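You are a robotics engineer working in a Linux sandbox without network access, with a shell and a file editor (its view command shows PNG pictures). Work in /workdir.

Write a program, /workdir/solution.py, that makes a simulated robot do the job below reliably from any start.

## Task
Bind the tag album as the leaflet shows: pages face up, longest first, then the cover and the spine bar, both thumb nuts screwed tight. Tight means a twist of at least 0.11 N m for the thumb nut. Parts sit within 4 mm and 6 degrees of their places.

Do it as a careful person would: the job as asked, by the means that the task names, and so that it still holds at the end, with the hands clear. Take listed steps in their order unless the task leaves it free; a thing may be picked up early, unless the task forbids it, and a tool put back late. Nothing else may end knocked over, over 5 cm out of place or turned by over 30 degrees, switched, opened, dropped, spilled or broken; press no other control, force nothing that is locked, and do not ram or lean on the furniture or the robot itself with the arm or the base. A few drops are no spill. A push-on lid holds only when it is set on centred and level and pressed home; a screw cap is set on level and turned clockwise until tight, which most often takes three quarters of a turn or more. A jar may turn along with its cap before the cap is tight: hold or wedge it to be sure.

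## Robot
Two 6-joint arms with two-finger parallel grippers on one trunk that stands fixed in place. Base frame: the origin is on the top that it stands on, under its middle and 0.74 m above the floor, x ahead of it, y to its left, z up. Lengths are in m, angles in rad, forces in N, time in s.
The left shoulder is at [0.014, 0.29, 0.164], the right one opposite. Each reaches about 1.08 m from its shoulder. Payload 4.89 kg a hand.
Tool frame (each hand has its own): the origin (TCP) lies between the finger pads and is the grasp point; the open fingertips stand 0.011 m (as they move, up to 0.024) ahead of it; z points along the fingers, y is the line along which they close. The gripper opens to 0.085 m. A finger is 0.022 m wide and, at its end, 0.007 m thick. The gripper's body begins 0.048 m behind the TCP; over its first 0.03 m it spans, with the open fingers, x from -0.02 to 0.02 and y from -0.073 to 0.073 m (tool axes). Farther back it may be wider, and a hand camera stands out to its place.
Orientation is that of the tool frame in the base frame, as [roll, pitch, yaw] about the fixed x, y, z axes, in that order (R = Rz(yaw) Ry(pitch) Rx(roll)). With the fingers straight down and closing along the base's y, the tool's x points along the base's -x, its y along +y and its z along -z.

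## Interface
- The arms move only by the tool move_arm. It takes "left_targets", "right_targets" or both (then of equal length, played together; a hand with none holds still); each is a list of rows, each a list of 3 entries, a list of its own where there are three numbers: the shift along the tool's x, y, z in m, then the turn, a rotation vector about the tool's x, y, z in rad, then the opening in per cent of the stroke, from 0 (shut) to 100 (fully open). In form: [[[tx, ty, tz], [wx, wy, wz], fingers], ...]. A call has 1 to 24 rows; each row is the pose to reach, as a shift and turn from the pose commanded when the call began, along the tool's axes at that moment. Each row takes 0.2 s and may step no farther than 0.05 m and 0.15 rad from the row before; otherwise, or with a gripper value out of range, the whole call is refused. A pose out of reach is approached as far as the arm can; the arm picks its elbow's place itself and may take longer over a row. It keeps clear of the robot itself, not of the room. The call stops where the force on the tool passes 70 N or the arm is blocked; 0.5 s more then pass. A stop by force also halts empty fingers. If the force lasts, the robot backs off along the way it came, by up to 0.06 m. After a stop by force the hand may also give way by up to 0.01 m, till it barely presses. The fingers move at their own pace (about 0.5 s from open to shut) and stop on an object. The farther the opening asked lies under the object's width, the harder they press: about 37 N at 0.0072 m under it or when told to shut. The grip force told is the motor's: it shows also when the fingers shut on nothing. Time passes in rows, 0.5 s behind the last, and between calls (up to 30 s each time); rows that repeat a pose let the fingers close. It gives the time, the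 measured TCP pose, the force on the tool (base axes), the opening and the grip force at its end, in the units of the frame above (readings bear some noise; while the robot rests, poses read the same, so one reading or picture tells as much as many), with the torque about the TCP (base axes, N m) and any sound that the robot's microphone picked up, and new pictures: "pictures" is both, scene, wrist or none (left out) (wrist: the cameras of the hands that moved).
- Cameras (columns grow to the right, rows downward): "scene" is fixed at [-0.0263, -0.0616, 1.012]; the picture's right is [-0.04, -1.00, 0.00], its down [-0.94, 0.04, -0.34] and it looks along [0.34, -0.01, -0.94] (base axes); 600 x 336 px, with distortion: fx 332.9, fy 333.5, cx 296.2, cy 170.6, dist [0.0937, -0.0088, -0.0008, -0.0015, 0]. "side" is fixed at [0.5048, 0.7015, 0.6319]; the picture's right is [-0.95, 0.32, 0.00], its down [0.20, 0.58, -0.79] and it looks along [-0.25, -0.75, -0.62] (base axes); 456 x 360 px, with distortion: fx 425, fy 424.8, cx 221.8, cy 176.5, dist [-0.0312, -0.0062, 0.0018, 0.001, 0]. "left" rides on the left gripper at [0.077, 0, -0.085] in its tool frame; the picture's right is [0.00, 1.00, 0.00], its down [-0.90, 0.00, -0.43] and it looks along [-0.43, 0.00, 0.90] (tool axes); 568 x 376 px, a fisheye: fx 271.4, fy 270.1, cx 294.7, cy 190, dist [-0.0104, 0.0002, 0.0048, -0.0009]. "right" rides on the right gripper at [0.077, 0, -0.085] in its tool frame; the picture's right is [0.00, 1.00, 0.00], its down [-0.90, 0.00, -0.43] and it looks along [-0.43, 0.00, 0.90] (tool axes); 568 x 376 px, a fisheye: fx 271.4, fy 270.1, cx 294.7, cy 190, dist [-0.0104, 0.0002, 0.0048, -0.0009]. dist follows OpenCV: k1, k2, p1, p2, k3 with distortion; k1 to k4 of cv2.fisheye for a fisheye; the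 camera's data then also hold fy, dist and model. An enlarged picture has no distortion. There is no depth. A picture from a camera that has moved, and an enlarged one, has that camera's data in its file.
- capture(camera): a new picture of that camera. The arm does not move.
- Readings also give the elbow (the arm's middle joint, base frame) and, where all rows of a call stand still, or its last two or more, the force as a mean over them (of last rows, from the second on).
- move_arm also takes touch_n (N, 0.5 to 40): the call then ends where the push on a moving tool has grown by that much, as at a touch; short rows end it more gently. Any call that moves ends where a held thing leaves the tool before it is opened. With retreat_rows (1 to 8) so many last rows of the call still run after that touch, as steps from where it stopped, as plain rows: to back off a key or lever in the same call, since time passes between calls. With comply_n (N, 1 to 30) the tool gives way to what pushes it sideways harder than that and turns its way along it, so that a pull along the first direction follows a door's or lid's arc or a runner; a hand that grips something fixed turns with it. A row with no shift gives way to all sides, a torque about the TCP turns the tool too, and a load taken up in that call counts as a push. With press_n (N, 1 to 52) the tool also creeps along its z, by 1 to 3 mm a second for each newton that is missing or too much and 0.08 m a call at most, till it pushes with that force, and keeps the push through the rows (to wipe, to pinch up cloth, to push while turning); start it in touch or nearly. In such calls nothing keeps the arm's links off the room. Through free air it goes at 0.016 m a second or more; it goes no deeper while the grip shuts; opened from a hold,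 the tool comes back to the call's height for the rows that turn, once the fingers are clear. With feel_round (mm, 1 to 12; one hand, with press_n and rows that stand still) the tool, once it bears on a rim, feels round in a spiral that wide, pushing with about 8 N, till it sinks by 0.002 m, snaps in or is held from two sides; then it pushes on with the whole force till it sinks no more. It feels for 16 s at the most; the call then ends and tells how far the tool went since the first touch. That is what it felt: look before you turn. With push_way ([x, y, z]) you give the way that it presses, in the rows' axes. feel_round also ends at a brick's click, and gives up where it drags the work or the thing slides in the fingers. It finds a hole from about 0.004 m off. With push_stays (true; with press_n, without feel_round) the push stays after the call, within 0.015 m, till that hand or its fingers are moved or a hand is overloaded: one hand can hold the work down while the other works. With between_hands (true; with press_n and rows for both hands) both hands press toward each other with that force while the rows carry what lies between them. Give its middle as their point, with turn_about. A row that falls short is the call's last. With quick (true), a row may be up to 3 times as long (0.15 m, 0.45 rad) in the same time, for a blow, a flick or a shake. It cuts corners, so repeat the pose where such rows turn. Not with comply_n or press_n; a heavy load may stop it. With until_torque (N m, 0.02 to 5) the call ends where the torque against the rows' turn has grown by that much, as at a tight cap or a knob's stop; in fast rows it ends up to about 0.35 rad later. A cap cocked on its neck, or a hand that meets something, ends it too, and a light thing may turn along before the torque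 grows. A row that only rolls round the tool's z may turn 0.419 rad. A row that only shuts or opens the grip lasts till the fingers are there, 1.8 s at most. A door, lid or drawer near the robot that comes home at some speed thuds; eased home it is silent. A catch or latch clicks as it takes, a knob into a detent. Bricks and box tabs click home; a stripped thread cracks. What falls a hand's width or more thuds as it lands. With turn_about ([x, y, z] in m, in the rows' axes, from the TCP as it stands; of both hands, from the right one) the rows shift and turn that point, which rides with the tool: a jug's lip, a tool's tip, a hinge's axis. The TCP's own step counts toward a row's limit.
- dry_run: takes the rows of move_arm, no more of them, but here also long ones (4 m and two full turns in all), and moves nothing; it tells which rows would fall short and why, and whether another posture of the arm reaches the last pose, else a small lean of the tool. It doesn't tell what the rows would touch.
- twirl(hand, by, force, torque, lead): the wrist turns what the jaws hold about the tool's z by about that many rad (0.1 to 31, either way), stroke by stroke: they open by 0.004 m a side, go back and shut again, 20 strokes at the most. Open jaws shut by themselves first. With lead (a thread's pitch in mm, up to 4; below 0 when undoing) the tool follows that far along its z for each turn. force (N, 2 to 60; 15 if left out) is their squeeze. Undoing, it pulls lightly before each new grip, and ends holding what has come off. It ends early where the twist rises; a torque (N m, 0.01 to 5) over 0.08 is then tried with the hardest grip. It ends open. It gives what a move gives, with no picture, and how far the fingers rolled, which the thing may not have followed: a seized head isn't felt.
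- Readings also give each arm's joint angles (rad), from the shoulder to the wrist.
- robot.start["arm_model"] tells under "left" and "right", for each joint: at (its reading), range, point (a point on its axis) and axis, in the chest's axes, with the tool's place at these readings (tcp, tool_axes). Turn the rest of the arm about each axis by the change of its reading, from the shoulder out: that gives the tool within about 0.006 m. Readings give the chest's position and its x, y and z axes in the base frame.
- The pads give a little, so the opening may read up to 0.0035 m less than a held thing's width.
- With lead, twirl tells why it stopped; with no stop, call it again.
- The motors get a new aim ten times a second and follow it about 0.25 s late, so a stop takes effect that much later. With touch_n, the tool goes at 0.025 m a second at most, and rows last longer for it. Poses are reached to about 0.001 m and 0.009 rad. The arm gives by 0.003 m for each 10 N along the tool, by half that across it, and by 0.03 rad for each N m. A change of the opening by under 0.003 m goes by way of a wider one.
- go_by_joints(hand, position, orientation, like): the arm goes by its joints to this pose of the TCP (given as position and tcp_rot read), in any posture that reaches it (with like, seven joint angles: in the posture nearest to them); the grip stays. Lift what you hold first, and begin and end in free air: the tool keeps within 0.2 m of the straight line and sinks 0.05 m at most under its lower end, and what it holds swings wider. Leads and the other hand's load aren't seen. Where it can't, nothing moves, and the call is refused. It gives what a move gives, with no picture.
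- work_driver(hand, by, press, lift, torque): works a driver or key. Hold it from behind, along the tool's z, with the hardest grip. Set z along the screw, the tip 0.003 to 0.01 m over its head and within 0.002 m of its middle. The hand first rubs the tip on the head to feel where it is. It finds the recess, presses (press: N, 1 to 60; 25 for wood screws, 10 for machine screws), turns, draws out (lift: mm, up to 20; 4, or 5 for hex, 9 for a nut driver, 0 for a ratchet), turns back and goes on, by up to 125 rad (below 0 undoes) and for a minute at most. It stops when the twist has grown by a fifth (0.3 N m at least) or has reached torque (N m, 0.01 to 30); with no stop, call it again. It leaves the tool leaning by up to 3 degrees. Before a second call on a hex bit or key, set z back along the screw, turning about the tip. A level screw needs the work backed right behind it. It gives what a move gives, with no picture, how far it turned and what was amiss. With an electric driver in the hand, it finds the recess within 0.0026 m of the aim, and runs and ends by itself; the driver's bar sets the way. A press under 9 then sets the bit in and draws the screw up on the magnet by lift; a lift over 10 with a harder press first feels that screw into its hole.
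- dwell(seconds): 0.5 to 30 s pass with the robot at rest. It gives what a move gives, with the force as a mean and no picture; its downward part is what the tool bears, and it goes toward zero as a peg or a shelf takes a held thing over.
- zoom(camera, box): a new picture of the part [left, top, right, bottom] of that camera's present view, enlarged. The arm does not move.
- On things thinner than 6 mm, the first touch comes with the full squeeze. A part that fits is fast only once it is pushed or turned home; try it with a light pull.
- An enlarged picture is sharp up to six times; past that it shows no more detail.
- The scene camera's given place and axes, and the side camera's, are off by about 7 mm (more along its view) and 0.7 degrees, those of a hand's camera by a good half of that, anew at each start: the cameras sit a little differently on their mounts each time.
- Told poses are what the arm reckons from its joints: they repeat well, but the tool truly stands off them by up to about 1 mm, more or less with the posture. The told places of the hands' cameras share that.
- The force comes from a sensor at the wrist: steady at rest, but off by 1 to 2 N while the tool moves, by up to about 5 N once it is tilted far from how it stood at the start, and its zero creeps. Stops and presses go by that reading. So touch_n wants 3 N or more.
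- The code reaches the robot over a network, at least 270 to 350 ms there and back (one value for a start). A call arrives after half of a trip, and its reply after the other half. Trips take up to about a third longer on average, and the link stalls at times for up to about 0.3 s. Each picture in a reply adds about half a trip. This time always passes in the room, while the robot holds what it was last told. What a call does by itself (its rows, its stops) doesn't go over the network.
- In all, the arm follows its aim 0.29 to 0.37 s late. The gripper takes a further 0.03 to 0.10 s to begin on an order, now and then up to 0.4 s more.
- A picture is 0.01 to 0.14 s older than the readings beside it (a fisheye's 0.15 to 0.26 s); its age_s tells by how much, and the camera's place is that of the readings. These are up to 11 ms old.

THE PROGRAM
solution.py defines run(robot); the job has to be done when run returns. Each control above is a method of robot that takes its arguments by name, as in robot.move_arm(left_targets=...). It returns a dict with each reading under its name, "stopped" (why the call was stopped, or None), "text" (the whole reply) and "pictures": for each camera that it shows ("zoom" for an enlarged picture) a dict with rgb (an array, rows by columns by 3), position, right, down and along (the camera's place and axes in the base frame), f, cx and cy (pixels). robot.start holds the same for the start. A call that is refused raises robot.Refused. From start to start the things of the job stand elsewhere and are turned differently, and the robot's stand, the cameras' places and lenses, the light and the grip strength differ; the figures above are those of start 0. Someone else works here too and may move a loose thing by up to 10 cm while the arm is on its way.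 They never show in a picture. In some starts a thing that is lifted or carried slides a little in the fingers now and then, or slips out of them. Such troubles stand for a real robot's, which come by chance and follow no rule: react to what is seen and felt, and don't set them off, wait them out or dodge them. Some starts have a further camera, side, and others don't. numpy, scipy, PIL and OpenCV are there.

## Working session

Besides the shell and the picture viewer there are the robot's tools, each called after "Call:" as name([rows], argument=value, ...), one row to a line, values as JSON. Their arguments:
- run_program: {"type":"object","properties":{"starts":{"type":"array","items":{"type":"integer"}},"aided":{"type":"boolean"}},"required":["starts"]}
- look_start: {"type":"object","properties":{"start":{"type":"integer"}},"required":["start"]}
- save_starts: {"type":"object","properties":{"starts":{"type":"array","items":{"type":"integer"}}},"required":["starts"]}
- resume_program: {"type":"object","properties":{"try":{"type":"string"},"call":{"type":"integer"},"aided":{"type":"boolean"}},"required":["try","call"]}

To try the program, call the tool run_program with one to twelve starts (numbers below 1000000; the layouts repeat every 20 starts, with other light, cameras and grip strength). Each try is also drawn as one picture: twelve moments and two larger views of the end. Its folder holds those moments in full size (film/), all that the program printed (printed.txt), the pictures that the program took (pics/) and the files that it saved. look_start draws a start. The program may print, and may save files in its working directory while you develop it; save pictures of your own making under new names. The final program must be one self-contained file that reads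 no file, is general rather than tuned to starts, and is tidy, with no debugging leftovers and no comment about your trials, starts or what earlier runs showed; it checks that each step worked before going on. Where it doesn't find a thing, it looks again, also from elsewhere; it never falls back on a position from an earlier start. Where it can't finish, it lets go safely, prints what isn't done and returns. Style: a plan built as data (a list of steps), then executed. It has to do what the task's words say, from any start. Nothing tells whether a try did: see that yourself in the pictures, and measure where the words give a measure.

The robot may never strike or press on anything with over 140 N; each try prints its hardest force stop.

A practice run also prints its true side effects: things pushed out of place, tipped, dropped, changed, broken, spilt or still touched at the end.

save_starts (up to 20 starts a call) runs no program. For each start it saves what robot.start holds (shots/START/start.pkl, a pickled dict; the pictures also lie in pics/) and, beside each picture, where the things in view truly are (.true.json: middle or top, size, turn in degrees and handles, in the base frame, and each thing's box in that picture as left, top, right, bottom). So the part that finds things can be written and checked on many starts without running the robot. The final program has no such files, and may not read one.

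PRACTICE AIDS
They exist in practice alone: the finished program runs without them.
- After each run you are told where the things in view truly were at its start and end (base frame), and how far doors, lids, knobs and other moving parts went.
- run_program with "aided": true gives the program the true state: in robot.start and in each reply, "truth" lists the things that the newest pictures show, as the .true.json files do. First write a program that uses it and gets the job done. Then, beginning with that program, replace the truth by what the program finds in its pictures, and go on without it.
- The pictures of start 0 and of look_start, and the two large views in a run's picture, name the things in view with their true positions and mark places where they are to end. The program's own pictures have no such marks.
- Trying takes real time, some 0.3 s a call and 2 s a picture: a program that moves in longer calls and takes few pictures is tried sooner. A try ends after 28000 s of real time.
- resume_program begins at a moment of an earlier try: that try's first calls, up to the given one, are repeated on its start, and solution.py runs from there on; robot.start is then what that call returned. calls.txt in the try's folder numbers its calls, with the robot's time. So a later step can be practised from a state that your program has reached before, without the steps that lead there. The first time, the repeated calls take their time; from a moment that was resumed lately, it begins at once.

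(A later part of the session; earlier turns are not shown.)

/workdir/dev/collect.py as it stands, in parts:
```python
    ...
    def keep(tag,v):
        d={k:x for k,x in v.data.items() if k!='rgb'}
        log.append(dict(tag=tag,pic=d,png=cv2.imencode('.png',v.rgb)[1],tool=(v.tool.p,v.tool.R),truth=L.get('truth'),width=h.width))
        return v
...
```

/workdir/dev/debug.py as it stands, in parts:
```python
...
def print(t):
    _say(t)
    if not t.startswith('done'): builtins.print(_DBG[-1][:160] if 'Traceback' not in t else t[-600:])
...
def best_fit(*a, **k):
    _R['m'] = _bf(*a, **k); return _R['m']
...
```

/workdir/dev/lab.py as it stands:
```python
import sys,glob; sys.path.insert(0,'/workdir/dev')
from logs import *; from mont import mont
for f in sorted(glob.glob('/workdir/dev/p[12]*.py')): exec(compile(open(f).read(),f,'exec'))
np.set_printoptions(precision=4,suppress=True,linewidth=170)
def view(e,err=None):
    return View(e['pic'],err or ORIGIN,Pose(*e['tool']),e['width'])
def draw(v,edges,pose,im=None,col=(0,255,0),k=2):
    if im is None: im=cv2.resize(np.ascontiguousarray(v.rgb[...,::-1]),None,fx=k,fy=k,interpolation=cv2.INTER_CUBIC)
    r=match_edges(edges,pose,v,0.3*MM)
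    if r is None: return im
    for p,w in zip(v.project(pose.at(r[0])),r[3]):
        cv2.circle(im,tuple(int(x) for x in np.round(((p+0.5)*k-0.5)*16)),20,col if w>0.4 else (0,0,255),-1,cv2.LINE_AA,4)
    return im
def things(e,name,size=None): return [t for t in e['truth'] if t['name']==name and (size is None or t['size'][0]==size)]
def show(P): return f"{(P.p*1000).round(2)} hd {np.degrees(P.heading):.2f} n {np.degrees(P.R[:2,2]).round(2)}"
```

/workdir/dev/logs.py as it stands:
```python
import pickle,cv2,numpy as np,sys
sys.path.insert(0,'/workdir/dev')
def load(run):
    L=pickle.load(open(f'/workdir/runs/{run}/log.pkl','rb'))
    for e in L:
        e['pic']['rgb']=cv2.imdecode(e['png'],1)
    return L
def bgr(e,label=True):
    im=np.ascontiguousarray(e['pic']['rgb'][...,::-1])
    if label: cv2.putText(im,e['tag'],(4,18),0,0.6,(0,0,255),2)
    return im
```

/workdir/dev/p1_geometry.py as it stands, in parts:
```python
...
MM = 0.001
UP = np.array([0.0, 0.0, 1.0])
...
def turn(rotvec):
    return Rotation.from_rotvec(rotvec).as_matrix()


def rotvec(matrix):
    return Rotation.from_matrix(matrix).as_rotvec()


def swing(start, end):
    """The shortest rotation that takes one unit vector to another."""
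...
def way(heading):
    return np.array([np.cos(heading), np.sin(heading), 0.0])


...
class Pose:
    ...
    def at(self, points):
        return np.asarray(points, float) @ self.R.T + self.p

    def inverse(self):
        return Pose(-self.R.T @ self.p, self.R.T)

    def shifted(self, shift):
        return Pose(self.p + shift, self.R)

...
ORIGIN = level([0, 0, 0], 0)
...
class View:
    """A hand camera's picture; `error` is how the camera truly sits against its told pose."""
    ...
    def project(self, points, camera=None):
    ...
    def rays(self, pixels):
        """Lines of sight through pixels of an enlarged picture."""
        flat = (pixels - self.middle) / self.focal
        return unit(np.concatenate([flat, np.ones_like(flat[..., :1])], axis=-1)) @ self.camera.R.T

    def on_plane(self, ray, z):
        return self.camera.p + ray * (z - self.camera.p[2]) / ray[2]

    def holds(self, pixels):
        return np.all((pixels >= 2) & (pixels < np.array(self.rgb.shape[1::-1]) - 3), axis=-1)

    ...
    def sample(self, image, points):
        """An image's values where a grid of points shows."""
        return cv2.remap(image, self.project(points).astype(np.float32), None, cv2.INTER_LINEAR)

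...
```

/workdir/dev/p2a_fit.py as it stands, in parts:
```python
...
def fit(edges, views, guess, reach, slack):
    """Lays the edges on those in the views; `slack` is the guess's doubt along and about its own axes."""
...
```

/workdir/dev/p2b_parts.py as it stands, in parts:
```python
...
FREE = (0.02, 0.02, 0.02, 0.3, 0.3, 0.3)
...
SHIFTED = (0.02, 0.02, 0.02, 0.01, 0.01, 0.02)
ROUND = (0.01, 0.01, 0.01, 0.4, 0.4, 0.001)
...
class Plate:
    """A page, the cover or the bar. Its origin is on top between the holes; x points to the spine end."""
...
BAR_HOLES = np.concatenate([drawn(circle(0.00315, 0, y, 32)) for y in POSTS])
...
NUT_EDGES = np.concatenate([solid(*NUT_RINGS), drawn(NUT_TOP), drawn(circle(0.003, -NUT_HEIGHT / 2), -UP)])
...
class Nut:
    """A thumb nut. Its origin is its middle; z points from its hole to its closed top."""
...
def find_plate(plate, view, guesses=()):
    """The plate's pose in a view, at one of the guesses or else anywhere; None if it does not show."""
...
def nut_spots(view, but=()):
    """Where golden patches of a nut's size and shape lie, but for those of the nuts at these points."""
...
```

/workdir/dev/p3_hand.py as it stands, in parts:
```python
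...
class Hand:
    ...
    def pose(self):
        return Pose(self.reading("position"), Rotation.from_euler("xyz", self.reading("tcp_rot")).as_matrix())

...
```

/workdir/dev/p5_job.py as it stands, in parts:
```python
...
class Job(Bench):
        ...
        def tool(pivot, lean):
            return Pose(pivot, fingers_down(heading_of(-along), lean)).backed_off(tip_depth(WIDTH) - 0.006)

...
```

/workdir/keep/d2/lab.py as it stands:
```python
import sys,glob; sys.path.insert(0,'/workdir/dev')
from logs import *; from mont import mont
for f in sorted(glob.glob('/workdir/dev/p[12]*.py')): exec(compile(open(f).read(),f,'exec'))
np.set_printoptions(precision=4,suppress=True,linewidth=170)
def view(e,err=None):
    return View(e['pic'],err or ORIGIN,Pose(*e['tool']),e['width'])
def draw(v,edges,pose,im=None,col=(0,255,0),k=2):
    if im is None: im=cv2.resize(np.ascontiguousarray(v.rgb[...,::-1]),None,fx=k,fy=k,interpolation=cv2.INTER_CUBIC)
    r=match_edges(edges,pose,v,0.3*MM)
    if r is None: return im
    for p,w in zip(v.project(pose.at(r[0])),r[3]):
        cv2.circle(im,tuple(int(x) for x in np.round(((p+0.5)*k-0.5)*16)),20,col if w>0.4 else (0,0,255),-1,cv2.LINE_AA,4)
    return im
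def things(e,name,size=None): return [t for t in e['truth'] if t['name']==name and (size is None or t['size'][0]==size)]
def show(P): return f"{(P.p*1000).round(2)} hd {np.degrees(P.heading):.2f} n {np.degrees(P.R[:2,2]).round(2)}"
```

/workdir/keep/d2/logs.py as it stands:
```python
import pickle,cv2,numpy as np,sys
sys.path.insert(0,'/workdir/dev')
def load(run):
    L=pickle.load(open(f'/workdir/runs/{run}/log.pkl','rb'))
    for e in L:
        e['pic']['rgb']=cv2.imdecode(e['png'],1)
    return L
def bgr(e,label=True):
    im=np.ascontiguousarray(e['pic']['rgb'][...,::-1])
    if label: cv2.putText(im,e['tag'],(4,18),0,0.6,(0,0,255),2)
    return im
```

View /tmp/m.png

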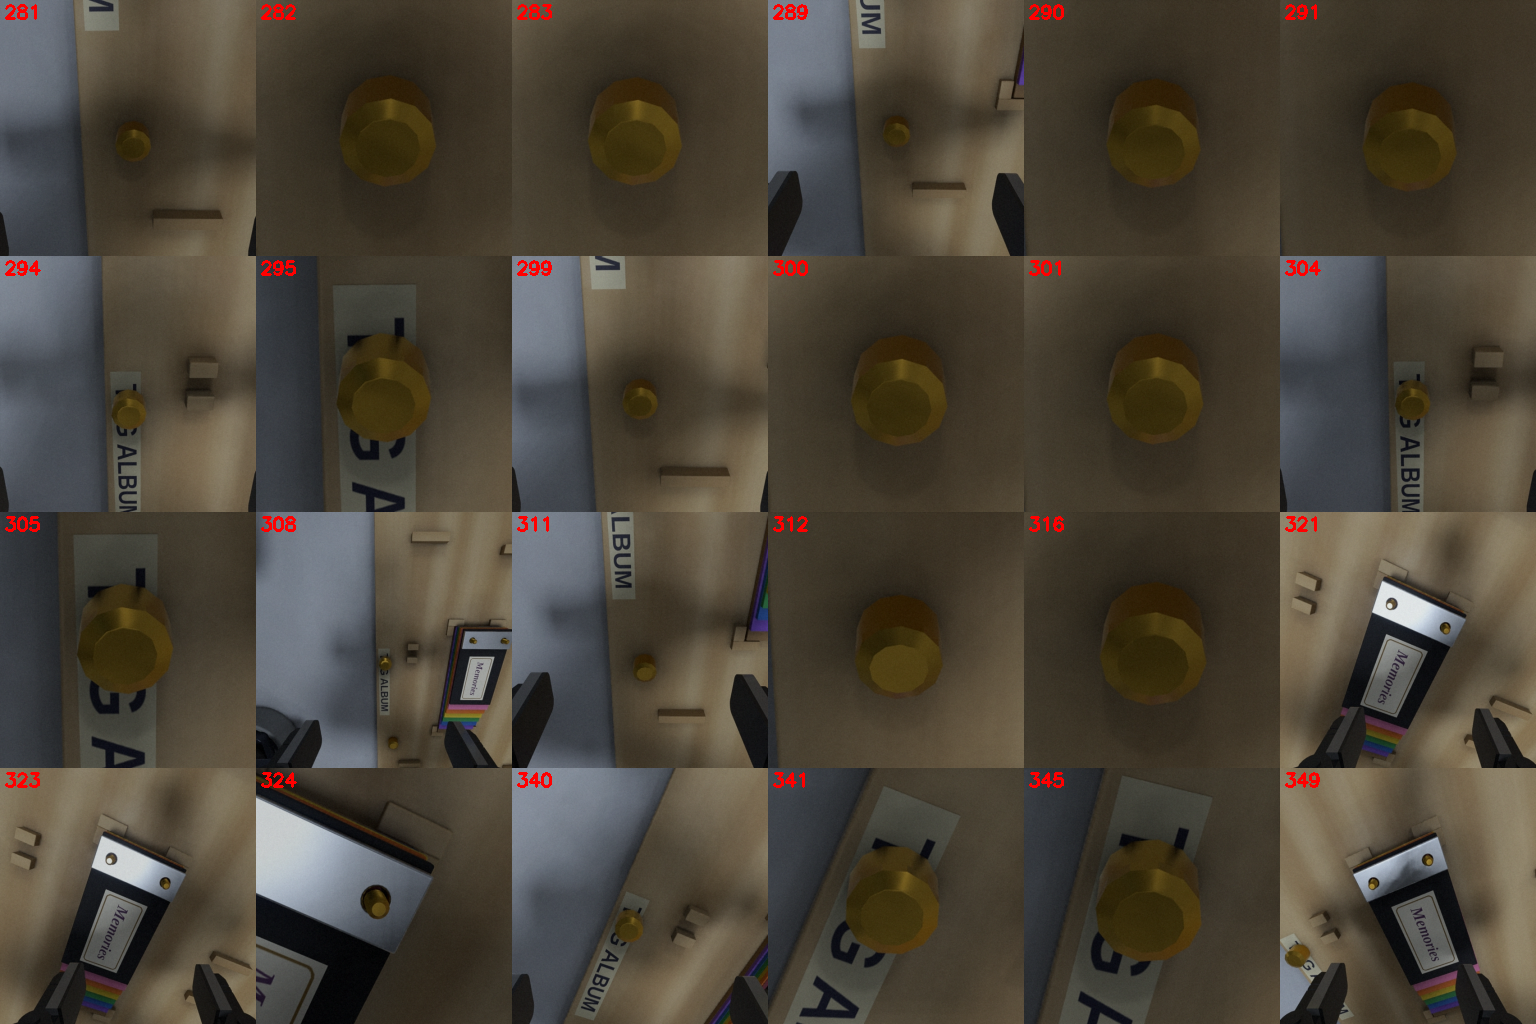

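```bash
cd /workdir && cat runs/024_start34/pics/282_zoom.json; cat >> dev/lab.py <<'E'
import json
def plain(run,n,opening=0.085):
    d=json.load(open(f'/workdir/runs/{run}/pics/{n:03d}_zoom.json')); d['rgb']=cv2.imread(f'/workdir/runs/{run}/pics/{n:03d}_zoom.png')[...,::-1].copy()
    return View(d,ORIGIN,Pose(np.array(d['position'])+[0,0,1.0],np.eye(3)@turn([0,-np.pi/2,0])),0.5)
E
cat > /tmp/t8.py <<'E'
exec(open('dev/lab.py').read())
View.shows=lambda s,p: s.holds(s.project(p))
ims=[]
for n in (282,283,290,291,295,300,301,305,312,316,341,345):
    v=plain('024_start34',n)
    sp=nut_spots(v)
    spot=v.on_plane(v.rays(np.array(v.rgb.shape[1::-1])/2.),0.015)
    axes = [UP, -UP] + [turn(way(heading) * tilt) @ UP for tilt, count in ((0.6, 6), (np.pi / 2, 12), (2.5, 6)) for heading in np.arange(count) * 2 * np.pi / count]
    ms=[fit(NUT_EDGES,[v],Pose(spot,swing(UP,a)),2*MM,ROUND) for a in axes]
    m=max(ms,key=lambda m:m.score); o=max([x for x in ms if x.pose and x.pose.R[:,2]@m.pose.R[:,2]<0.95],key=lambda m:m.score)
    red,_,blue=v.sample(v.smooth,m.pose.at(0.85*Nut.bulk)[None])[0].T
    print(n,show(m.pose),f'sup {m.support:.2f} sc {m.score:.0f} other {o.support:.2f} {o.score:.0f} faint {v.faint:.3f} col {np.percentile((blue+6)/(red+6),30):.2f} mean {v.rgb.mean():.0f} f {v.focal[0]:.0f}')
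    ims.append(cv2.resize(draw(v,NUT_EDGES,m.pose),(380,380),interpolation=cv2.INTER_AREA))
cv2.imwrite('/tmp/m.png',np.vstack([np.hstack(ims[i:i+4]) for i in range(0,12,4)]))
E
python3 /tmp/t8.py
```

```text
{"position": [0.2227, 0.059, 0.1794], "right": [1.0, -0.0032, 0.0011], "down": [-0.0034, -0.9023, 0.4312], "along": [-0.0003, -0.4312, -0.9023], "f": 2118.9, "cx": 277.2, "cy": 354.9, "age_s": 0.205}282 [223.85 -15.09  12.33] hd -0.00 n [-0.15 -0.12] sup 0.62 sc 14 other 0.56 5 faint 0.057 col 0.28 mean 47 f 2119
283 [223.86 -15.06  12.49] hd -0.00 n [ 0.   -0.05] sup 0.67 sc 19 other 0.58 7 faint 0.052 col 0.28 mean 56 f 2056
290 [223.67 -14.86  12.14] hd -0.00 n [-0.06  0.22] sup 0.59 sc 10 other 0.55 4 faint 0.056 col 0.28 mean 49 f 2119
291 [223.66 -14.77  12.18] hd -0.00 n [-0.01  0.16] sup 0.59 sc 10 other 0.55 4 faint 0.057 col 0.28 mean 48 f 2119
295 [208.6  129.69  11.78] hd 0.00 n [-0.66  0.37] sup 0.66 sc 18 other 0.57 6 faint 0.055 col 0.28 mean 55 f 2119
300 [223.66 -15.03  12.08] hd -0.00 n [-0.11  0.11] sup 0.65 sc 17 other 0.55 4 faint 0.055 col 0.28 mean 52 f 2119
301 [223.77 -15.06  12.  ] hd -0.00 n [-0.15 -0.08] sup 0.65 sc 17 other 0.56 5 faint 0.055 col 0.28 mean 52 f 2119
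305 [208.71 129.58  11.77] hd 0.00 n [-0.6  0.3] sup 0.67 sc 20 other 0.57 6 faint 0.056 col 0.28 mean 54 f 2119
312 [223.29 -15.03  11.87] hd 0.02 n [0.05 0.44] sup 0.69 sc 21 other 0.54 4 faint 0.052 col 0.28 mean 57 f 2119
316 [223.21 -15.12  12.63] hd 0.00 n [-0.32  0.3 ] sup 0.60 sc 11 other 0.53 3 faint 0.059 col 0.27 mean 45 f 2119
341 [209.23 129.85  11.57] hd 0.00 n [-0.75  0.29] sup 0.69 sc 21 other 0.58 7 faint 0.055 col 0.29 mean 57 f 2119
345 [208.74 129.44  11.8 ] hd 0.00 n [-0.11  0.55] sup 0.66 sc 18 other 0.59 8 faint 0.058 col 0.27 mean 50 f 2119
```

View /tmp/m.png

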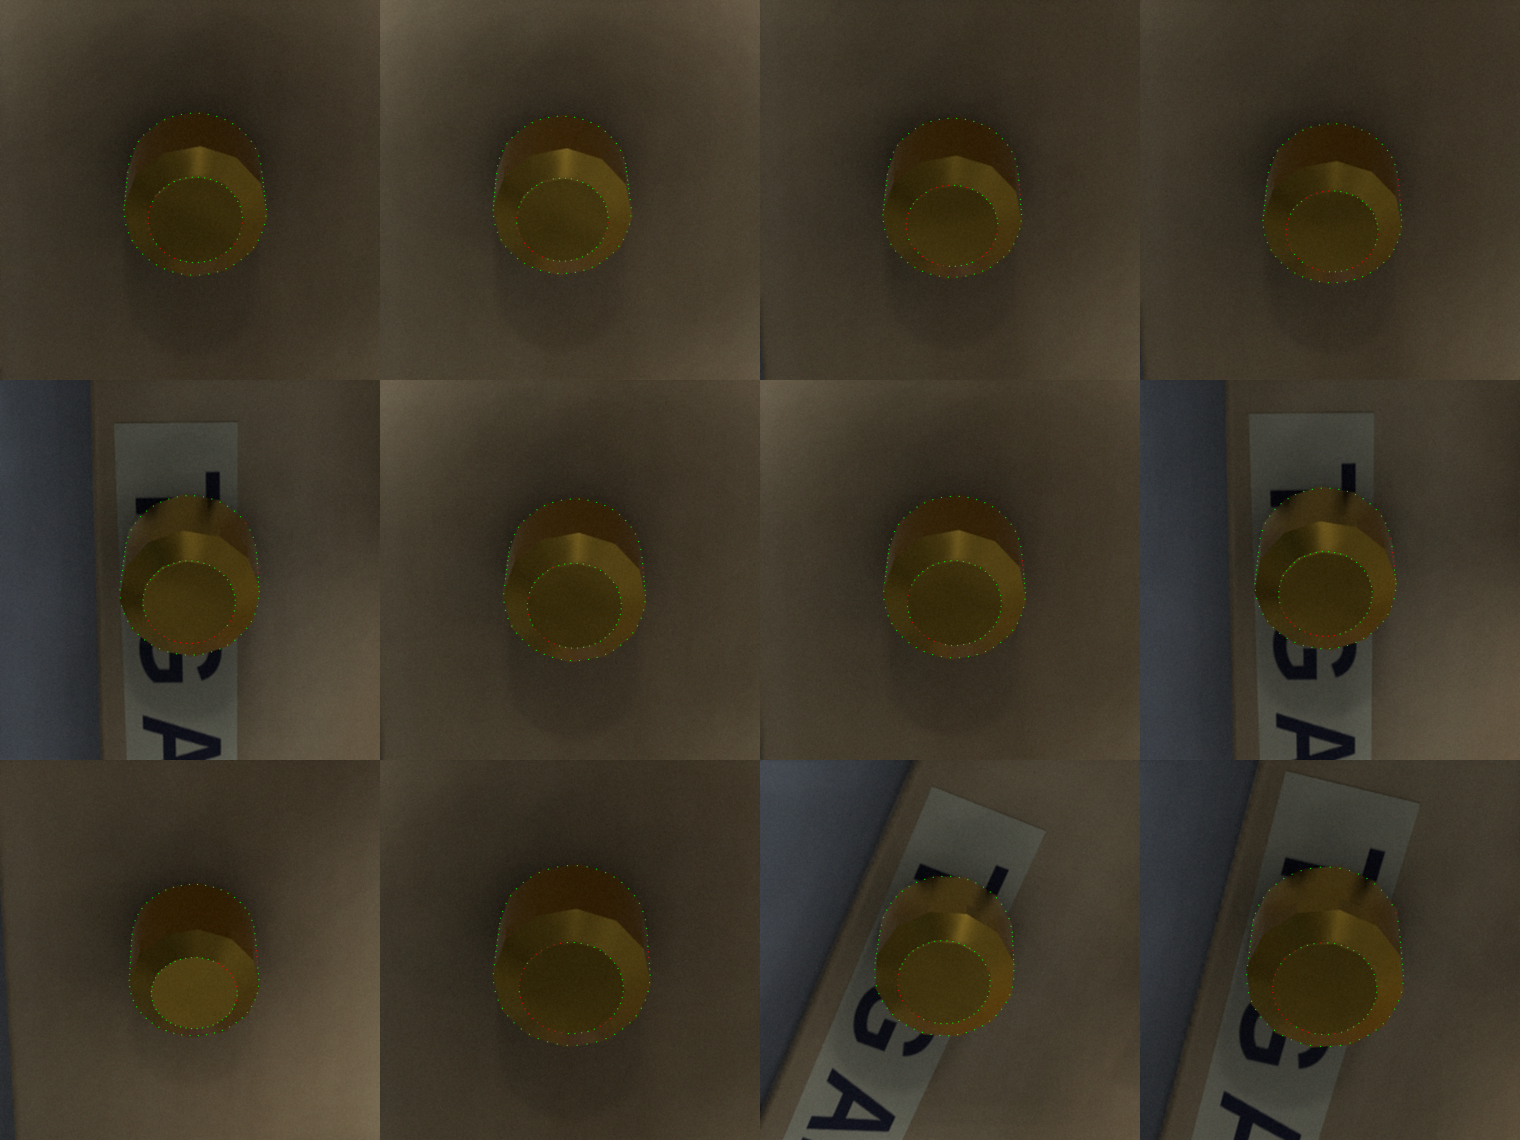

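```bash
cd /workdir && cat > /tmp/t9.py <<'E'
import pickle,os,collections
C=collections.Counter(); keep=[]
for run in sorted(os.listdir('runs')):
    if run[:3] not in ('016','022'): continue
    L=pickle.load(open(f'runs/{run}/log.pkl','rb'))
    for e in L:
        t=e['tag'].split(' ')[1]
        if t.endswith(('nut_on','locate_nut','pick_nut','thread_nut')):
            C[t]+=1; e['run']=run; keep.append(e)
pickle.dump(keep,open('/tmp/nuts.pkl','wb')); print(C,len(keep))
print([t for t in keep[3]['truth'] if t['name']=='thumb nut'])
E
python3 /tmp/t9.py; grep -h "nut " runs/022_start*/dbg.txt | grep sup | awk '{for(i=1;i<=NF;i++) if($i=="sup") print ($5=="None"?"neg":"pos"), $(i+1)}' | sort | uniq -c | awk '{printf "%s:%s×%s ", $2,$3,$1}'
```

```text
Counter({'carry_out/fasten/nut_on': 122, 'g/check_post/nut_on': 79, 'fasten/set_nut_on/pick_nut': 36, 'set_nut_on/pick_nut/locate_nut': 35, 'fasten/set_nut_on/thread_nut': 31}) 303
[{'name': 'thumb nut', 'centre': [0.134, -0.035, 0.007], 'size': [0.018, 0.018, 0.014], 'yaw': 129.0, 'tilt': 0, 'foot_top_z': [0.0, 0.014]}, {'name': 'thumb nut', 'centre': [0.343, 0.169, 0.066], 'size': [0.018, 0.018, 0.014], 'yaw': -54.0, 'tilt': 0, 'foot_top_z': [0.059, 0.073]}]
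neg:0.02×1 neg:0.26×5 neg:0.27×6 neg:0.28×5 neg:0.29×2 neg:0.30×1 neg:0.31×5 neg:0.38×1 neg:0.64×1 pos:0.69×1 pos:0.70×2 pos:0.72×2 pos:0.73×3 pos:0.74×3 pos:0.75×5 pos:0.76×1 pos:0.77×8 pos:0.78×11 pos:0.79×5 pos:0.80×13 pos:0.81×21 pos:0.82×17 pos:0.83×13 pos:0.84×11 pos:0.85×7 pos:0.86×10 pos:0.87×9 pos:0.88×7 pos:0.89×2 pos:0.90×1 pos:0.91×3 pos:0.92×8 pos:0.93×5 pos:0.94×2 
```

```bash
cd /workdir && cat > /tmp/t10.py <<'E'
exec(open('dev/lab.py').read())
import os
SIG=[1.0]
def _sig(self): return max(1.0,self.focal[0]/SIG[0])
def smooth(self): return cv2.GaussianBlur(self.rgb.astype(np.float32),(0,0),_sig(self))
def slopes(self):
    grey = self.smooth.mean(axis=2, keepdims=True)
    image = (2 * self.smooth - grey) / (cv2.GaussianBlur(grey, (0, 0), 15)[..., None] + 20)
    return [cv2.Sobel(image, -1, dx, 1 - dx, scale=_sig(self) / 8) for dx in (1, 0)]
for f in (smooth,slopes):
    p=cached_property(f); p.__set_name__(View,f.__name__); setattr(View,f.__name__,p)
axes = [UP, -UP] + [turn(way(heading) * tilt) @ UP for tilt, count in ((0.6, 6), (np.pi / 2, 12), (2.5, 6)) for heading in np.arange(count) * 2 * np.pi / count]
K=pickle.load(open('/tmp/nuts.pkl','rb'))
for e in K: e['pic']['rgb']=cv2.imdecode(e['png'],1)
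def col(v,m):
    red,_,blue=v.sample(v.smooth,m.pose.at(0.85*Nut.bulk)[None])[0].T
    return np.percentile((blue+6)/(red+6),30)
for s in (1e9,1300,900):
    SIG[0]=s; pos=[];neg=[];dim=[];marg=[];err=[]
    for i,e in enumerate(K):
        v=view(e,Pose(*e['err'])); mid=v.rays(np.array(v.rgb.shape[1::-1])/2.)
        T=[t for t in things(e,'thumb nut') if np.linalg.norm(np.cross(np.array(t['centre'])-v.camera.p,mid))<0.008]
        if T:
            if T[0]['tilt']>5 : continue
            c=np.array(T[0]['centre'])
            m=best_fit(NUT_EDGES,[v],[Pose(c+d*MM,np.eye(3)) for d in np.array([[0,0,0],[1,1,0],[-1,-1,0],[1,-1,0],[-1,1,0]])],2*MM,ROUND)
            pos.append(m.support); err.append(np.r_[(m.pose.p-c)*1000,np.degrees(m.pose.tilt)])
        else:
            spot=v.on_plane(mid,0.055 if 'nut_on' in e['tag'] else 0.015)
            ms=[fit(NUT_EDGES,[v],Pose(spot,swing(UP,a)),2*MM,ROUND) for a in (axes[:1] if 'nut_on' in e['tag'] else axes)]
            m=max(ms,key=lambda m:m.score); neg.append((round(m.support,2),round(float(col(v,m)),2),e['run'][-7:],e['tag'][-8:]))
    for n in (282,283,290,291,295,300,301,305,312,316,341,345):
        v=plain('024_start34',n); v.shows=lambda p,v=v: v.holds(v.project(p))
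        spot=v.on_plane(v.rays(np.array(v.rgb.shape[1::-1])/2.),0.015)
        ms=[fit(NUT_EDGES,[v],Pose(spot,swing(UP,a)),2*MM,ROUND) for a in axes]
        m=max(ms,key=lambda m:m.score); o=max([x for x in ms if x.pose and x.pose.R[:,2]@m.pose.R[:,2]<0.95],key=lambda m:m.score)
        dim.append(f'{m.support:.2f}/{o.support:.2f}({np.degrees(m.pose.tilt):.1f})')
    print(s,'pos',len(pos),np.percentile(pos,[0,2,10,50]).round(2),'err',np.std(err,axis=0).round(2),np.abs(err).max(axis=0).round(1),'\n neg',len(neg),sorted(neg)[-6:],'\n dim',*dim)
E
python3 /tmp/t10.py
```

```text
1000000000.0 pos 255 [0.69 0.73 0.77 0.82] err [0.73 0.74 0.92 1.93] [2.6 1.8 3.4 9.4] 
 neg 37 [(0.31, 1.21, 'start15', 't/nut_on'), (0.32, 1.12, 'start12', 't/nut_on'), (0.33, 1.0, 'start16', 't/nut_on'), (0.33, 1.08, '_start6', 't/nut_on'), (0.34, 0.33, '_start6', 'n/nut_on'), (0.36, 1.11, 'start15', 't/nut_on')] 
 dim 0.62/0.56(0.2) 0.67/0.58(0.0) 0.59/0.55(0.2) 0.59/0.55(0.2) 0.66/0.57(0.8) 0.65/0.55(0.2) 0.65/0.56(0.2) 0.67/0.57(0.7) 0.69/0.54(0.4) 0.60/0.53(0.4) 0.69/0.58(0.8) 0.66/0.59(0.6)
1300 pos 255 [0.69 0.76 0.79 0.83] err [0.72 0.73 0.93 1.85] [2.5 2.  3.1 8.8] 
 neg 37 [(0.31, 1.11, 'start12', 't/nut_on'), (0.31, 1.21, 'start15', 't/nut_on'), (0.32, 1.08, '_start0', 't/nut_on'), (0.33, 1.08, '_start6', 't/nut_on'), (0.34, 0.33, '_start6', 'n/nut_on'), (0.36, 1.11, 'start15', 't/nut_on')] 
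 dim 0.73/0.63(0.1) 0.76/0.62(0.1) 0.69/0.60(0.1) 0.69/0.61(0.2) 0.73/0.62(0.7) 0.75/0.61(0.1) 0.74/0.61(0.2) 0.75/0.62(0.8) 0.78/0.61(0.6) 0.71/0.61(0.4) 0.77/0.63(0.8) 0.74/0.63(0.5)
900 pos 255 [0.72 0.76 0.79 0.83] err [0.72 0.73 0.92 1.71] [2.5 2.1 3.1 8.8] 
 neg 37 [(0.32, 1.21, 'start15', 't/nut_on'), (0.33, 1.08, '_start0', 't/nut_on'), (0.34, 0.33, '_start6', 'n/nut_on'), (0.34, 1.08, '_start6', 't/nut_on'), (0.34, 1.08, '_start6', 't/nut_on'), (0.37, 1.11, 'start15', 't/nut_on')] 
 dim 0.77/0.65(0.1) 0.80/0.66(0.2) 0.74/0.63(0.3) 0.74/0.63(0.2) 0.76/0.63(0.8) 0.79/0.63(0.3) 0.78/0.64(0.4) 0.77/0.64(0.7) 0.82/0.64(0.6) 0.76/0.63(0.3) 0.81/0.66(0.8) 0.78/0.65(0.6)
```

```bash
cd /workdir && python3 - <<'E'
import pickle,collections,numpy as np
C=collections.defaultdict(list)
for run in ('022_start0','022_start7'):
    for e in pickle.load(open(f'runs/{run}/log.pkl','rb')): C[e['tag'].split(' ')[1]].append(e['pic']['f'])
for k,v in C.items(): print(k,len(v),np.percentile(v,[0,50,100]).round())
E
grep -h "the bar" runs/022_start*/dbg.txt runs/016_start*/dbg.txt | grep sup | awk '{for(i=1;i<=NF;i++) if($i=="sup") print ($6=="None"?"neg":"pos"), $(i+1)}' | sort | uniq -c | awk '{printf "%s:%s×%s ", $2,$3,$1}'; echo; grep -h "view_album" runs/022_start*/dbg.txt | awk '{print $NF}' | sort | uniq -c | awk '{printf "%s×%s ", $2,$1}'; echo;  grep -hE "page|cover" runs/022_start*/dbg.txt | grep sup | awk '{for(i=1;i<=NF;i++) if($i=="sup") print (index($0,"None")?"neg":"pos"), $(i+1)}' | sort | uniq -c | awk '{printf "%s:%s×%s ", $2,$3,$1}'; echo; sed -n 185,240p runs/024_start21/calls.txt | tr '\n' ';'; ls runs/024_start21/pics | grep png | tr '\n' ' '
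```

```text
search/view_round/view_of 4 [375. 376. 377.]
run/carry_out/calibrate 24 [ 672.  794. 1085.]
carry_out/survey/sweep 8 [269. 272. 275.]
carry_out/measure_back/view_of 4 [507. 535. 541.]
run/carry_out/measure_back 4 [794. 834. 865.]
measure_back/g/view_album 4 [607. 652. 662.]
locate_plate/close_look/view_of 16 [452. 581. 898.]
bring/thread_plate/measure_in_hand 17 [364. 509. 834.]
close_look/g/view_album 16 [558. 607. 661.]
change_hands/g/view_album 6 [568. 581. 641.]
check_post/g/view_album 12 [479. 582. 586.]
g/check_post/nut_on 12 [1287. 1638. 1670.]
pick_nut/locate_nut/view_of 7 [620. 767. 799.]
set_nut_on/pick_nut/locate_nut 6 [2119. 2119. 2119.]
fasten/set_nut_on/pick_nut 6 [1891. 2119. 2119.]
fasten/set_nut_on/thread_nut 4 [2119. 2119. 2119.]
carry_out/fasten/nut_on 17 [1254. 1594. 1714.]
nut_places/view_round/view_of 1 [354. 354. 354.]
locate_album/g/view_album 1 [482. 482. 482.]
neg:0.00×5 neg:0.23×1 neg:0.38×1 neg:0.39×1 neg:0.40×1 neg:0.41×3 neg:0.42×1 neg:0.44×1 neg:0.45×1 neg:0.55×1 neg:0.64×1 neg:0.67×1 neg:0.68×1 neg:0.69×1 neg:0.76×1 pos:0.77×1 pos:0.80×1 pos:0.82×1 pos:0.83×2 pos:0.84×3 pos:0.85×1 pos:0.86×4 pos:0.87×4 pos:0.88×3 pos:0.89×2 pos:0.90×2 pos:0.91×8 pos:0.92×3 pos:0.93×1 pos:0.95×4 pos:0.96×4 pos:0.97×1 
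0.65×1 0.66×1 0.69×1 0.72×1 0.73×1 0.74×1 0.75×1 0.76×5 0.77×6 0.78×8 0.79×5 0.80×11 0.81×15 0.82×9 0.83×7 0.84×8 0.85×6 0.86×6 0.87×6 0.88×11 0.89×16 0.90×11 0.91×5 0.92×6 0.93×6 0.94×8 0.95×2 0.96×1 
pos:0.75×1 pos:0.82×1 pos:0.83×1 pos:0.84×1 pos:0.85×5 pos:0.86×13 pos:0.87×14 pos:0.88×28 pos:0.89×27 pos:0.90×25 pos:0.91×17 pos:0.92×19 pos:0.93×13 pos:0.94×8 pos:0.95×4 pos:0.96×13 pos:0.97×4 
185 283.8 s dry_run;186 285.6 s move_arm;187 285.9 s zoom;188 286.9 s dry_run;189 288.3 s move_arm;190 289.7 s move_arm;191 291.7 s move_arm;192 293.4 s move_arm;193 295.0 s move_arm;194 297.2 s move_arm;195 297.6 s zoom;196 299.8 s move_arm;197 301.9 s move_arm;198 303.6 s move_arm;199 305.0 s move_arm;200 306.4 s move_arm;201 306.7 s zoom;202 307.9 s dry_run;203 311.4 s move_arm;204 311.8 s zoom;205 312.6 s dry_run;206 313.9 s move_arm;207 315.3 s move_arm;208 317.3 s move_arm;209 319.1 s move_arm;210 320.6 s move_arm;211 324.2 s move_arm;212 324.6 s zoom;213 325.5 s dry_run;214 326.7 s move_arm;215 330.3 s move_arm;216 333.6 s move_arm;217 335.3 s move_arm;218 336.5 s move_arm;219 338.3 s move_arm;220 339.5 s move_arm;221 340.6 s move_arm;222 344.2 s move_arm;223 344.6 s zoom;224 345.2 s dry_run;225 348.8 s move_arm;226 349.1 s zoom;227 350.0 s dry_run;228 351.4 s move_arm;229 352.7 s move_arm;230 354.7 s move_arm;231 356.5 s move_arm;232 358.1 s move_arm;233 361.6 s move_arm;234 362.0 s zoom;235 364.2 s move_arm;236 366.0 s move_arm;237 367.8 s move_arm;238 369.1 s move_arm;239 370.7 s move_arm;240 371.0 s zoom;000_left.png 000_right.png 000_scene.png 000_side.png 010_right.png 011_zoom.png 014_zoom.png 018_zoom.png 021_zoom.png 025_zoom.png 029_zoom.png 033_zoom.png 038_zoom.png 042_zoom.png 045_zoom.png 049_zoom.png 053_zoom.png 054_zoom.png 057_zoom.png 065_left.png 066_zoom.png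 070_zoom.png 073_zoom.png 077_zoom.png 081_zoom.png 084_zoom.png 088_zoom.png 092_zoom.png 093_zoom.png 095_zoom.png 099_zoom.png 108_zoom.png 116_zoom.png 122_zoom.png 125_zoom.png 135_zoom.png 142_zoom.png 145_zoom.png 154_zoom.png 161_zoom.png 165_zoom.png 174_zoom.png 180_zoom.png 184_zoom.png 193_zoom.png 199_zoom.png 203_zoom.png 211_zoom.png 218_zoom.png 221_zoom.png 230_zoom.png 236_zoom.png 240_zoom.png 249_zoom.png 261_zoom.png 264_zoom.png 272_zoom.png 279_zoom.png 288_zoom.png 289_zoom.png 294_zoom.png 297_zoom.png 298_zoom.png 303_zoom.png 311_zoom.png 318_zoom.png 319_zoom.png 320_zoom.png 325_zoom.png 329_zoom.png 332_zoom.png 345_zoom.png 346_zoom.png 349_zoom.png 350_zoom.png 354_zoom.png 363_zoom.png 369_zoom.png 370_zoom.png 375_zoom.png 376_zoom.png 382_zoom.png 386_zoom.png 403_zoom.png 404_zoom.png 405_zoom.png grep: runs/016_start*/dbg.txt: No such file or directory
```

```bash
cd /workdir && python3 - <<'E'
import cv2,numpy as np
ims=[cv2.resize(cv2.imread(f'runs/024_start21/pics/{n}_zoom.png'),(500,500)) for n in (240,249,261,264,272,279)]
cv2.imwrite('/tmp/m.png',np.vstack([np.hstack(ims[:3]),np.hstack(ims[3:])]))
E
```

```text
(no output)
```

View /tmp/m.png

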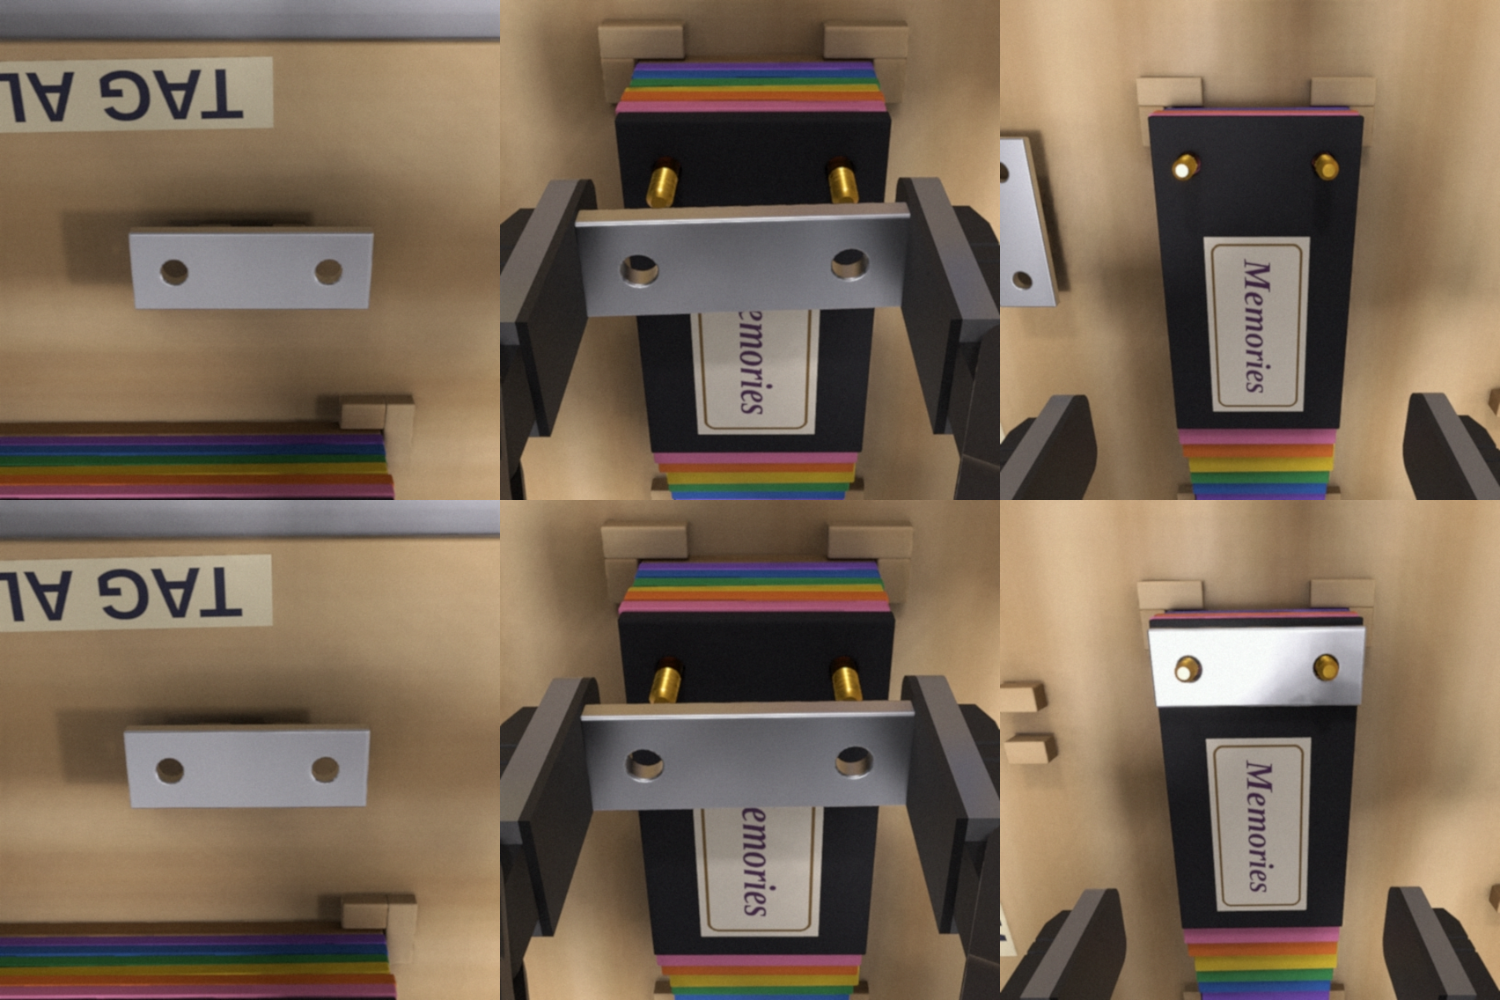

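```bash
cd /workdir && cat >> dev/lab.py <<'E'
MOUNT=Pose(np.array([0.077,0,-0.085]),turn(rotvec(np.column_stack([[0,1,0],[-0.9023,0,-0.4312],[-0.4312,0,0.9023]]))))
def plain(run,n,opening=0.085):
    d=json.load(open(f'/workdir/runs/{run}/pics/{n:03d}_zoom.json')); d['rgb']=cv2.imread(f'/workdir/runs/{run}/pics/{n:03d}_zoom.png')[...,::-1].copy()
    v=View(d,ORIGIN,ORIGIN,opening); v.tool=v.told@MOUNT.inverse(); return v
E
cat > /tmp/t11.py <<'E'
exec(open('dev/lab.py').read())
bar=Plate("bar", 0.0197, lip=0.00985)
ims=[]
for n in (249,272):
    v=plain('024_start21',n,0.075)
    g=v.tool@Pose(np.array([0,0,0.009]),turn([np.pi,0,0]))
    gs=[g.shifted(np.array([x,y,z])*MM) for x in (-4,-2,0,2,4) for y in (-4,-2,0,2,4) for z in (-4,0,4)]
    m=best_fit(bar.edges,[v],gs,2*MM,FREE,tries=30); print(n,'outline',show(m.pose),m.support,'guess',show(g))
    im=draw(v,bar.edges,m.pose)
    for sl in (SHIFTED,(0.02,0.02,0.02,0.03,0.03,0.03)):
      for R in (g.R,m.pose.R):
        h=best_fit(BAR_HOLES,[v],[Pose(m.pose.p,R)],2*MM,sl); print('   holes',show(h.pose),round(h.support,2),v.faint)
    ims.append(draw(v,BAR_HOLES,h.pose,im,(255,0,0))[300:800])
cv2.imwrite('/tmp/m.png',np.vstack(ims))
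E
python3 /tmp/t11.py; cat > /tmp/t12.py <<'E'
exec(open('dev/lab.py').read())
import os
bar=Plate("bar", 0.0197, lip=0.00985)
for run in sorted(os.listdir('runs')):
    if run[:3] not in ('016','022'): continue
    L=pickle.load(open(f'runs/{run}/log.pkl','rb'))
    for e in L:
        if 'measure_in_hand' in e['tag'] and e['pic']['f']>750:
            e['pic']['rgb']=cv2.imdecode(e['png'],1); v=view(e,Pose(*e['err']))
            g=v.tool@Pose(np.array([0,0,0.009]),turn([np.pi,0,0])); gs=[g.shifted(-z*UP) for z in (0,0.004)]
            p=find_plate(bar,v,gs)
            h=best_fit(BAR_HOLES,[v],gs+([Pose(p.p,g.R)] if p else []),2*MM,SHIFTED)
            t=things(e,'spine bar')[0]
            print(run,e['tag'][:3],p and show(p),'|',show(h.pose),round(h.support,2),'err',((h.pose.at(bar.centre)-t['centre'])*1000).round(1),t['yaw'],t['tilt'])
E
python3 /tmp/t12.py
```

```text
249 outline [319.24 165.69  70.36] hd 90.30 n [ 2.81 -0.08] 0.8044180252398284 guess [322.76 166.46  67.9 ] hd 90.28 n [0.25 0.15]
   holes [319.09 166.86  71.42] hd 91.59 n [0.54 0.19] 0.84 0.04413019247353077
   holes [319.32 167.1   71.63] hd 90.21 n [ 2.77 -0.06] 0.87 0.04413019247353077
   holes [319.22 167.11  71.66] hd 91.37 n [1.23 0.29] 0.87 0.04413019247353077
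   holes [319.3  167.08  71.6 ] hd 90.31 n [2.61 0.03] 0.87 0.04413019247353077
272 outline [319.47 165.77  69.81] hd 90.29 n [ 1.8  -0.23] 0.8122337446569742 guess [323.03 166.84  68.3 ] hd 90.34 n [ 0.32 -0.15]
   holes [319.47 167.11  71.01] hd 91.03 n [ 0.47 -0.13] 0.87 0.04372521802783012
   holes [319.55 167.08  70.97] hd 90.13 n [ 1.76 -0.22] 0.88 0.04372521802783012
   holes [319.5  167.11  71.01] hd 90.86 n [ 0.8  -0.09] 0.88 0.04372521802783012
   holes [319.54 167.08  70.97] hd 90.20 n [ 1.65 -0.16] 0.88 0.04372521802783012
016_start10 47  [325.41 169.12  68.46] hd 90.39 n [-2.08  0.03] | [325.49 170.43  69.58] hd 89.12 n [-0.52  0.09] 0.87 err [ 0.5  0.4 -0.4] -90.0 2
016_start17 48  [324.93  68.57  68.85] hd 88.89 n [ 0.93 -1.89] | [324.91  70.14  70.39] hd 89.58 n [-0.02  0.28] 0.89 err [-0.1  0.1  1.4] 90.0 1
016_start6 59  None | [325.08 166.21  69.8 ] hd 91.29 n [ 0.32 -0.24] 0.9 err [-0.9 -0.8 -1.2] -90.0 2
016_start6 62  None | [325.32 166.53  69.49] hd 90.13 n [-0.04 -0.11] 0.89 err [-0.7 -1.5 -0.5] -91.0 2
016_start6 65  [324.79 164.44  65.63] hd 90.01 n [ 1.21 -0.37] | [324.64 165.74  67.01] hd 90.45 n [ 0.29 -0.36] 0.92 err [-0.4 -1.2 -1. ] -90.0 2
022_start0 50  [274.35 118.38  68.11] hd 90.05 n [-0.6  -0.53] | [274.41 119.67  69.39] hd 89.28 n [ 0.37 -0.12] 0.92 err [ 0.4  0.7 -0.6] -90.0 1
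022_start12 47  None | [327.65 169.98  69.18] hd 89.59 n [ 0.3  -0.23] 0.89 err [ 1.6 -0.  -0.8] -90.0 1
022_start15 48  [272.7  167.38  68.21] hd 90.69 n [-2.25  2.6 ] | [272.92 168.    69.17] hd 89.64 n [-0.44  0.27] 0.88 err [-0.1  1.  -0.8] -90.0 2
022_start5 47  [325.05 168.27  69.59] hd 90.55 n [-1.08  0.02] | [325.14 169.74  70.93] hd 89.58 n [ 0.12 -0.24] 0.87 err [0.1 0.7 0.9] -90.0 2
022_start6 47  None | [324.96 165.95  70.19] hd 90.22 n [ 0.2  -0.26] 0.92 err [-0.  -1.  -0.8] -90.0 2
022_start7 47  [326.8  168.99  68.37] hd 89.74 n [-0.44 -0.64] | [326.86 170.39  69.75] hd 88.95 n [ 0.44 -0.37] 0.9 err [ 0.8  0.4 -0.3] -90.0 1
022_start9 49  None | [274.87 118.14  66.54] hd 91.05 n [-0.02 -0.08] 0.91 err [-0.1  0.1 -0.5] -89.0 1
```

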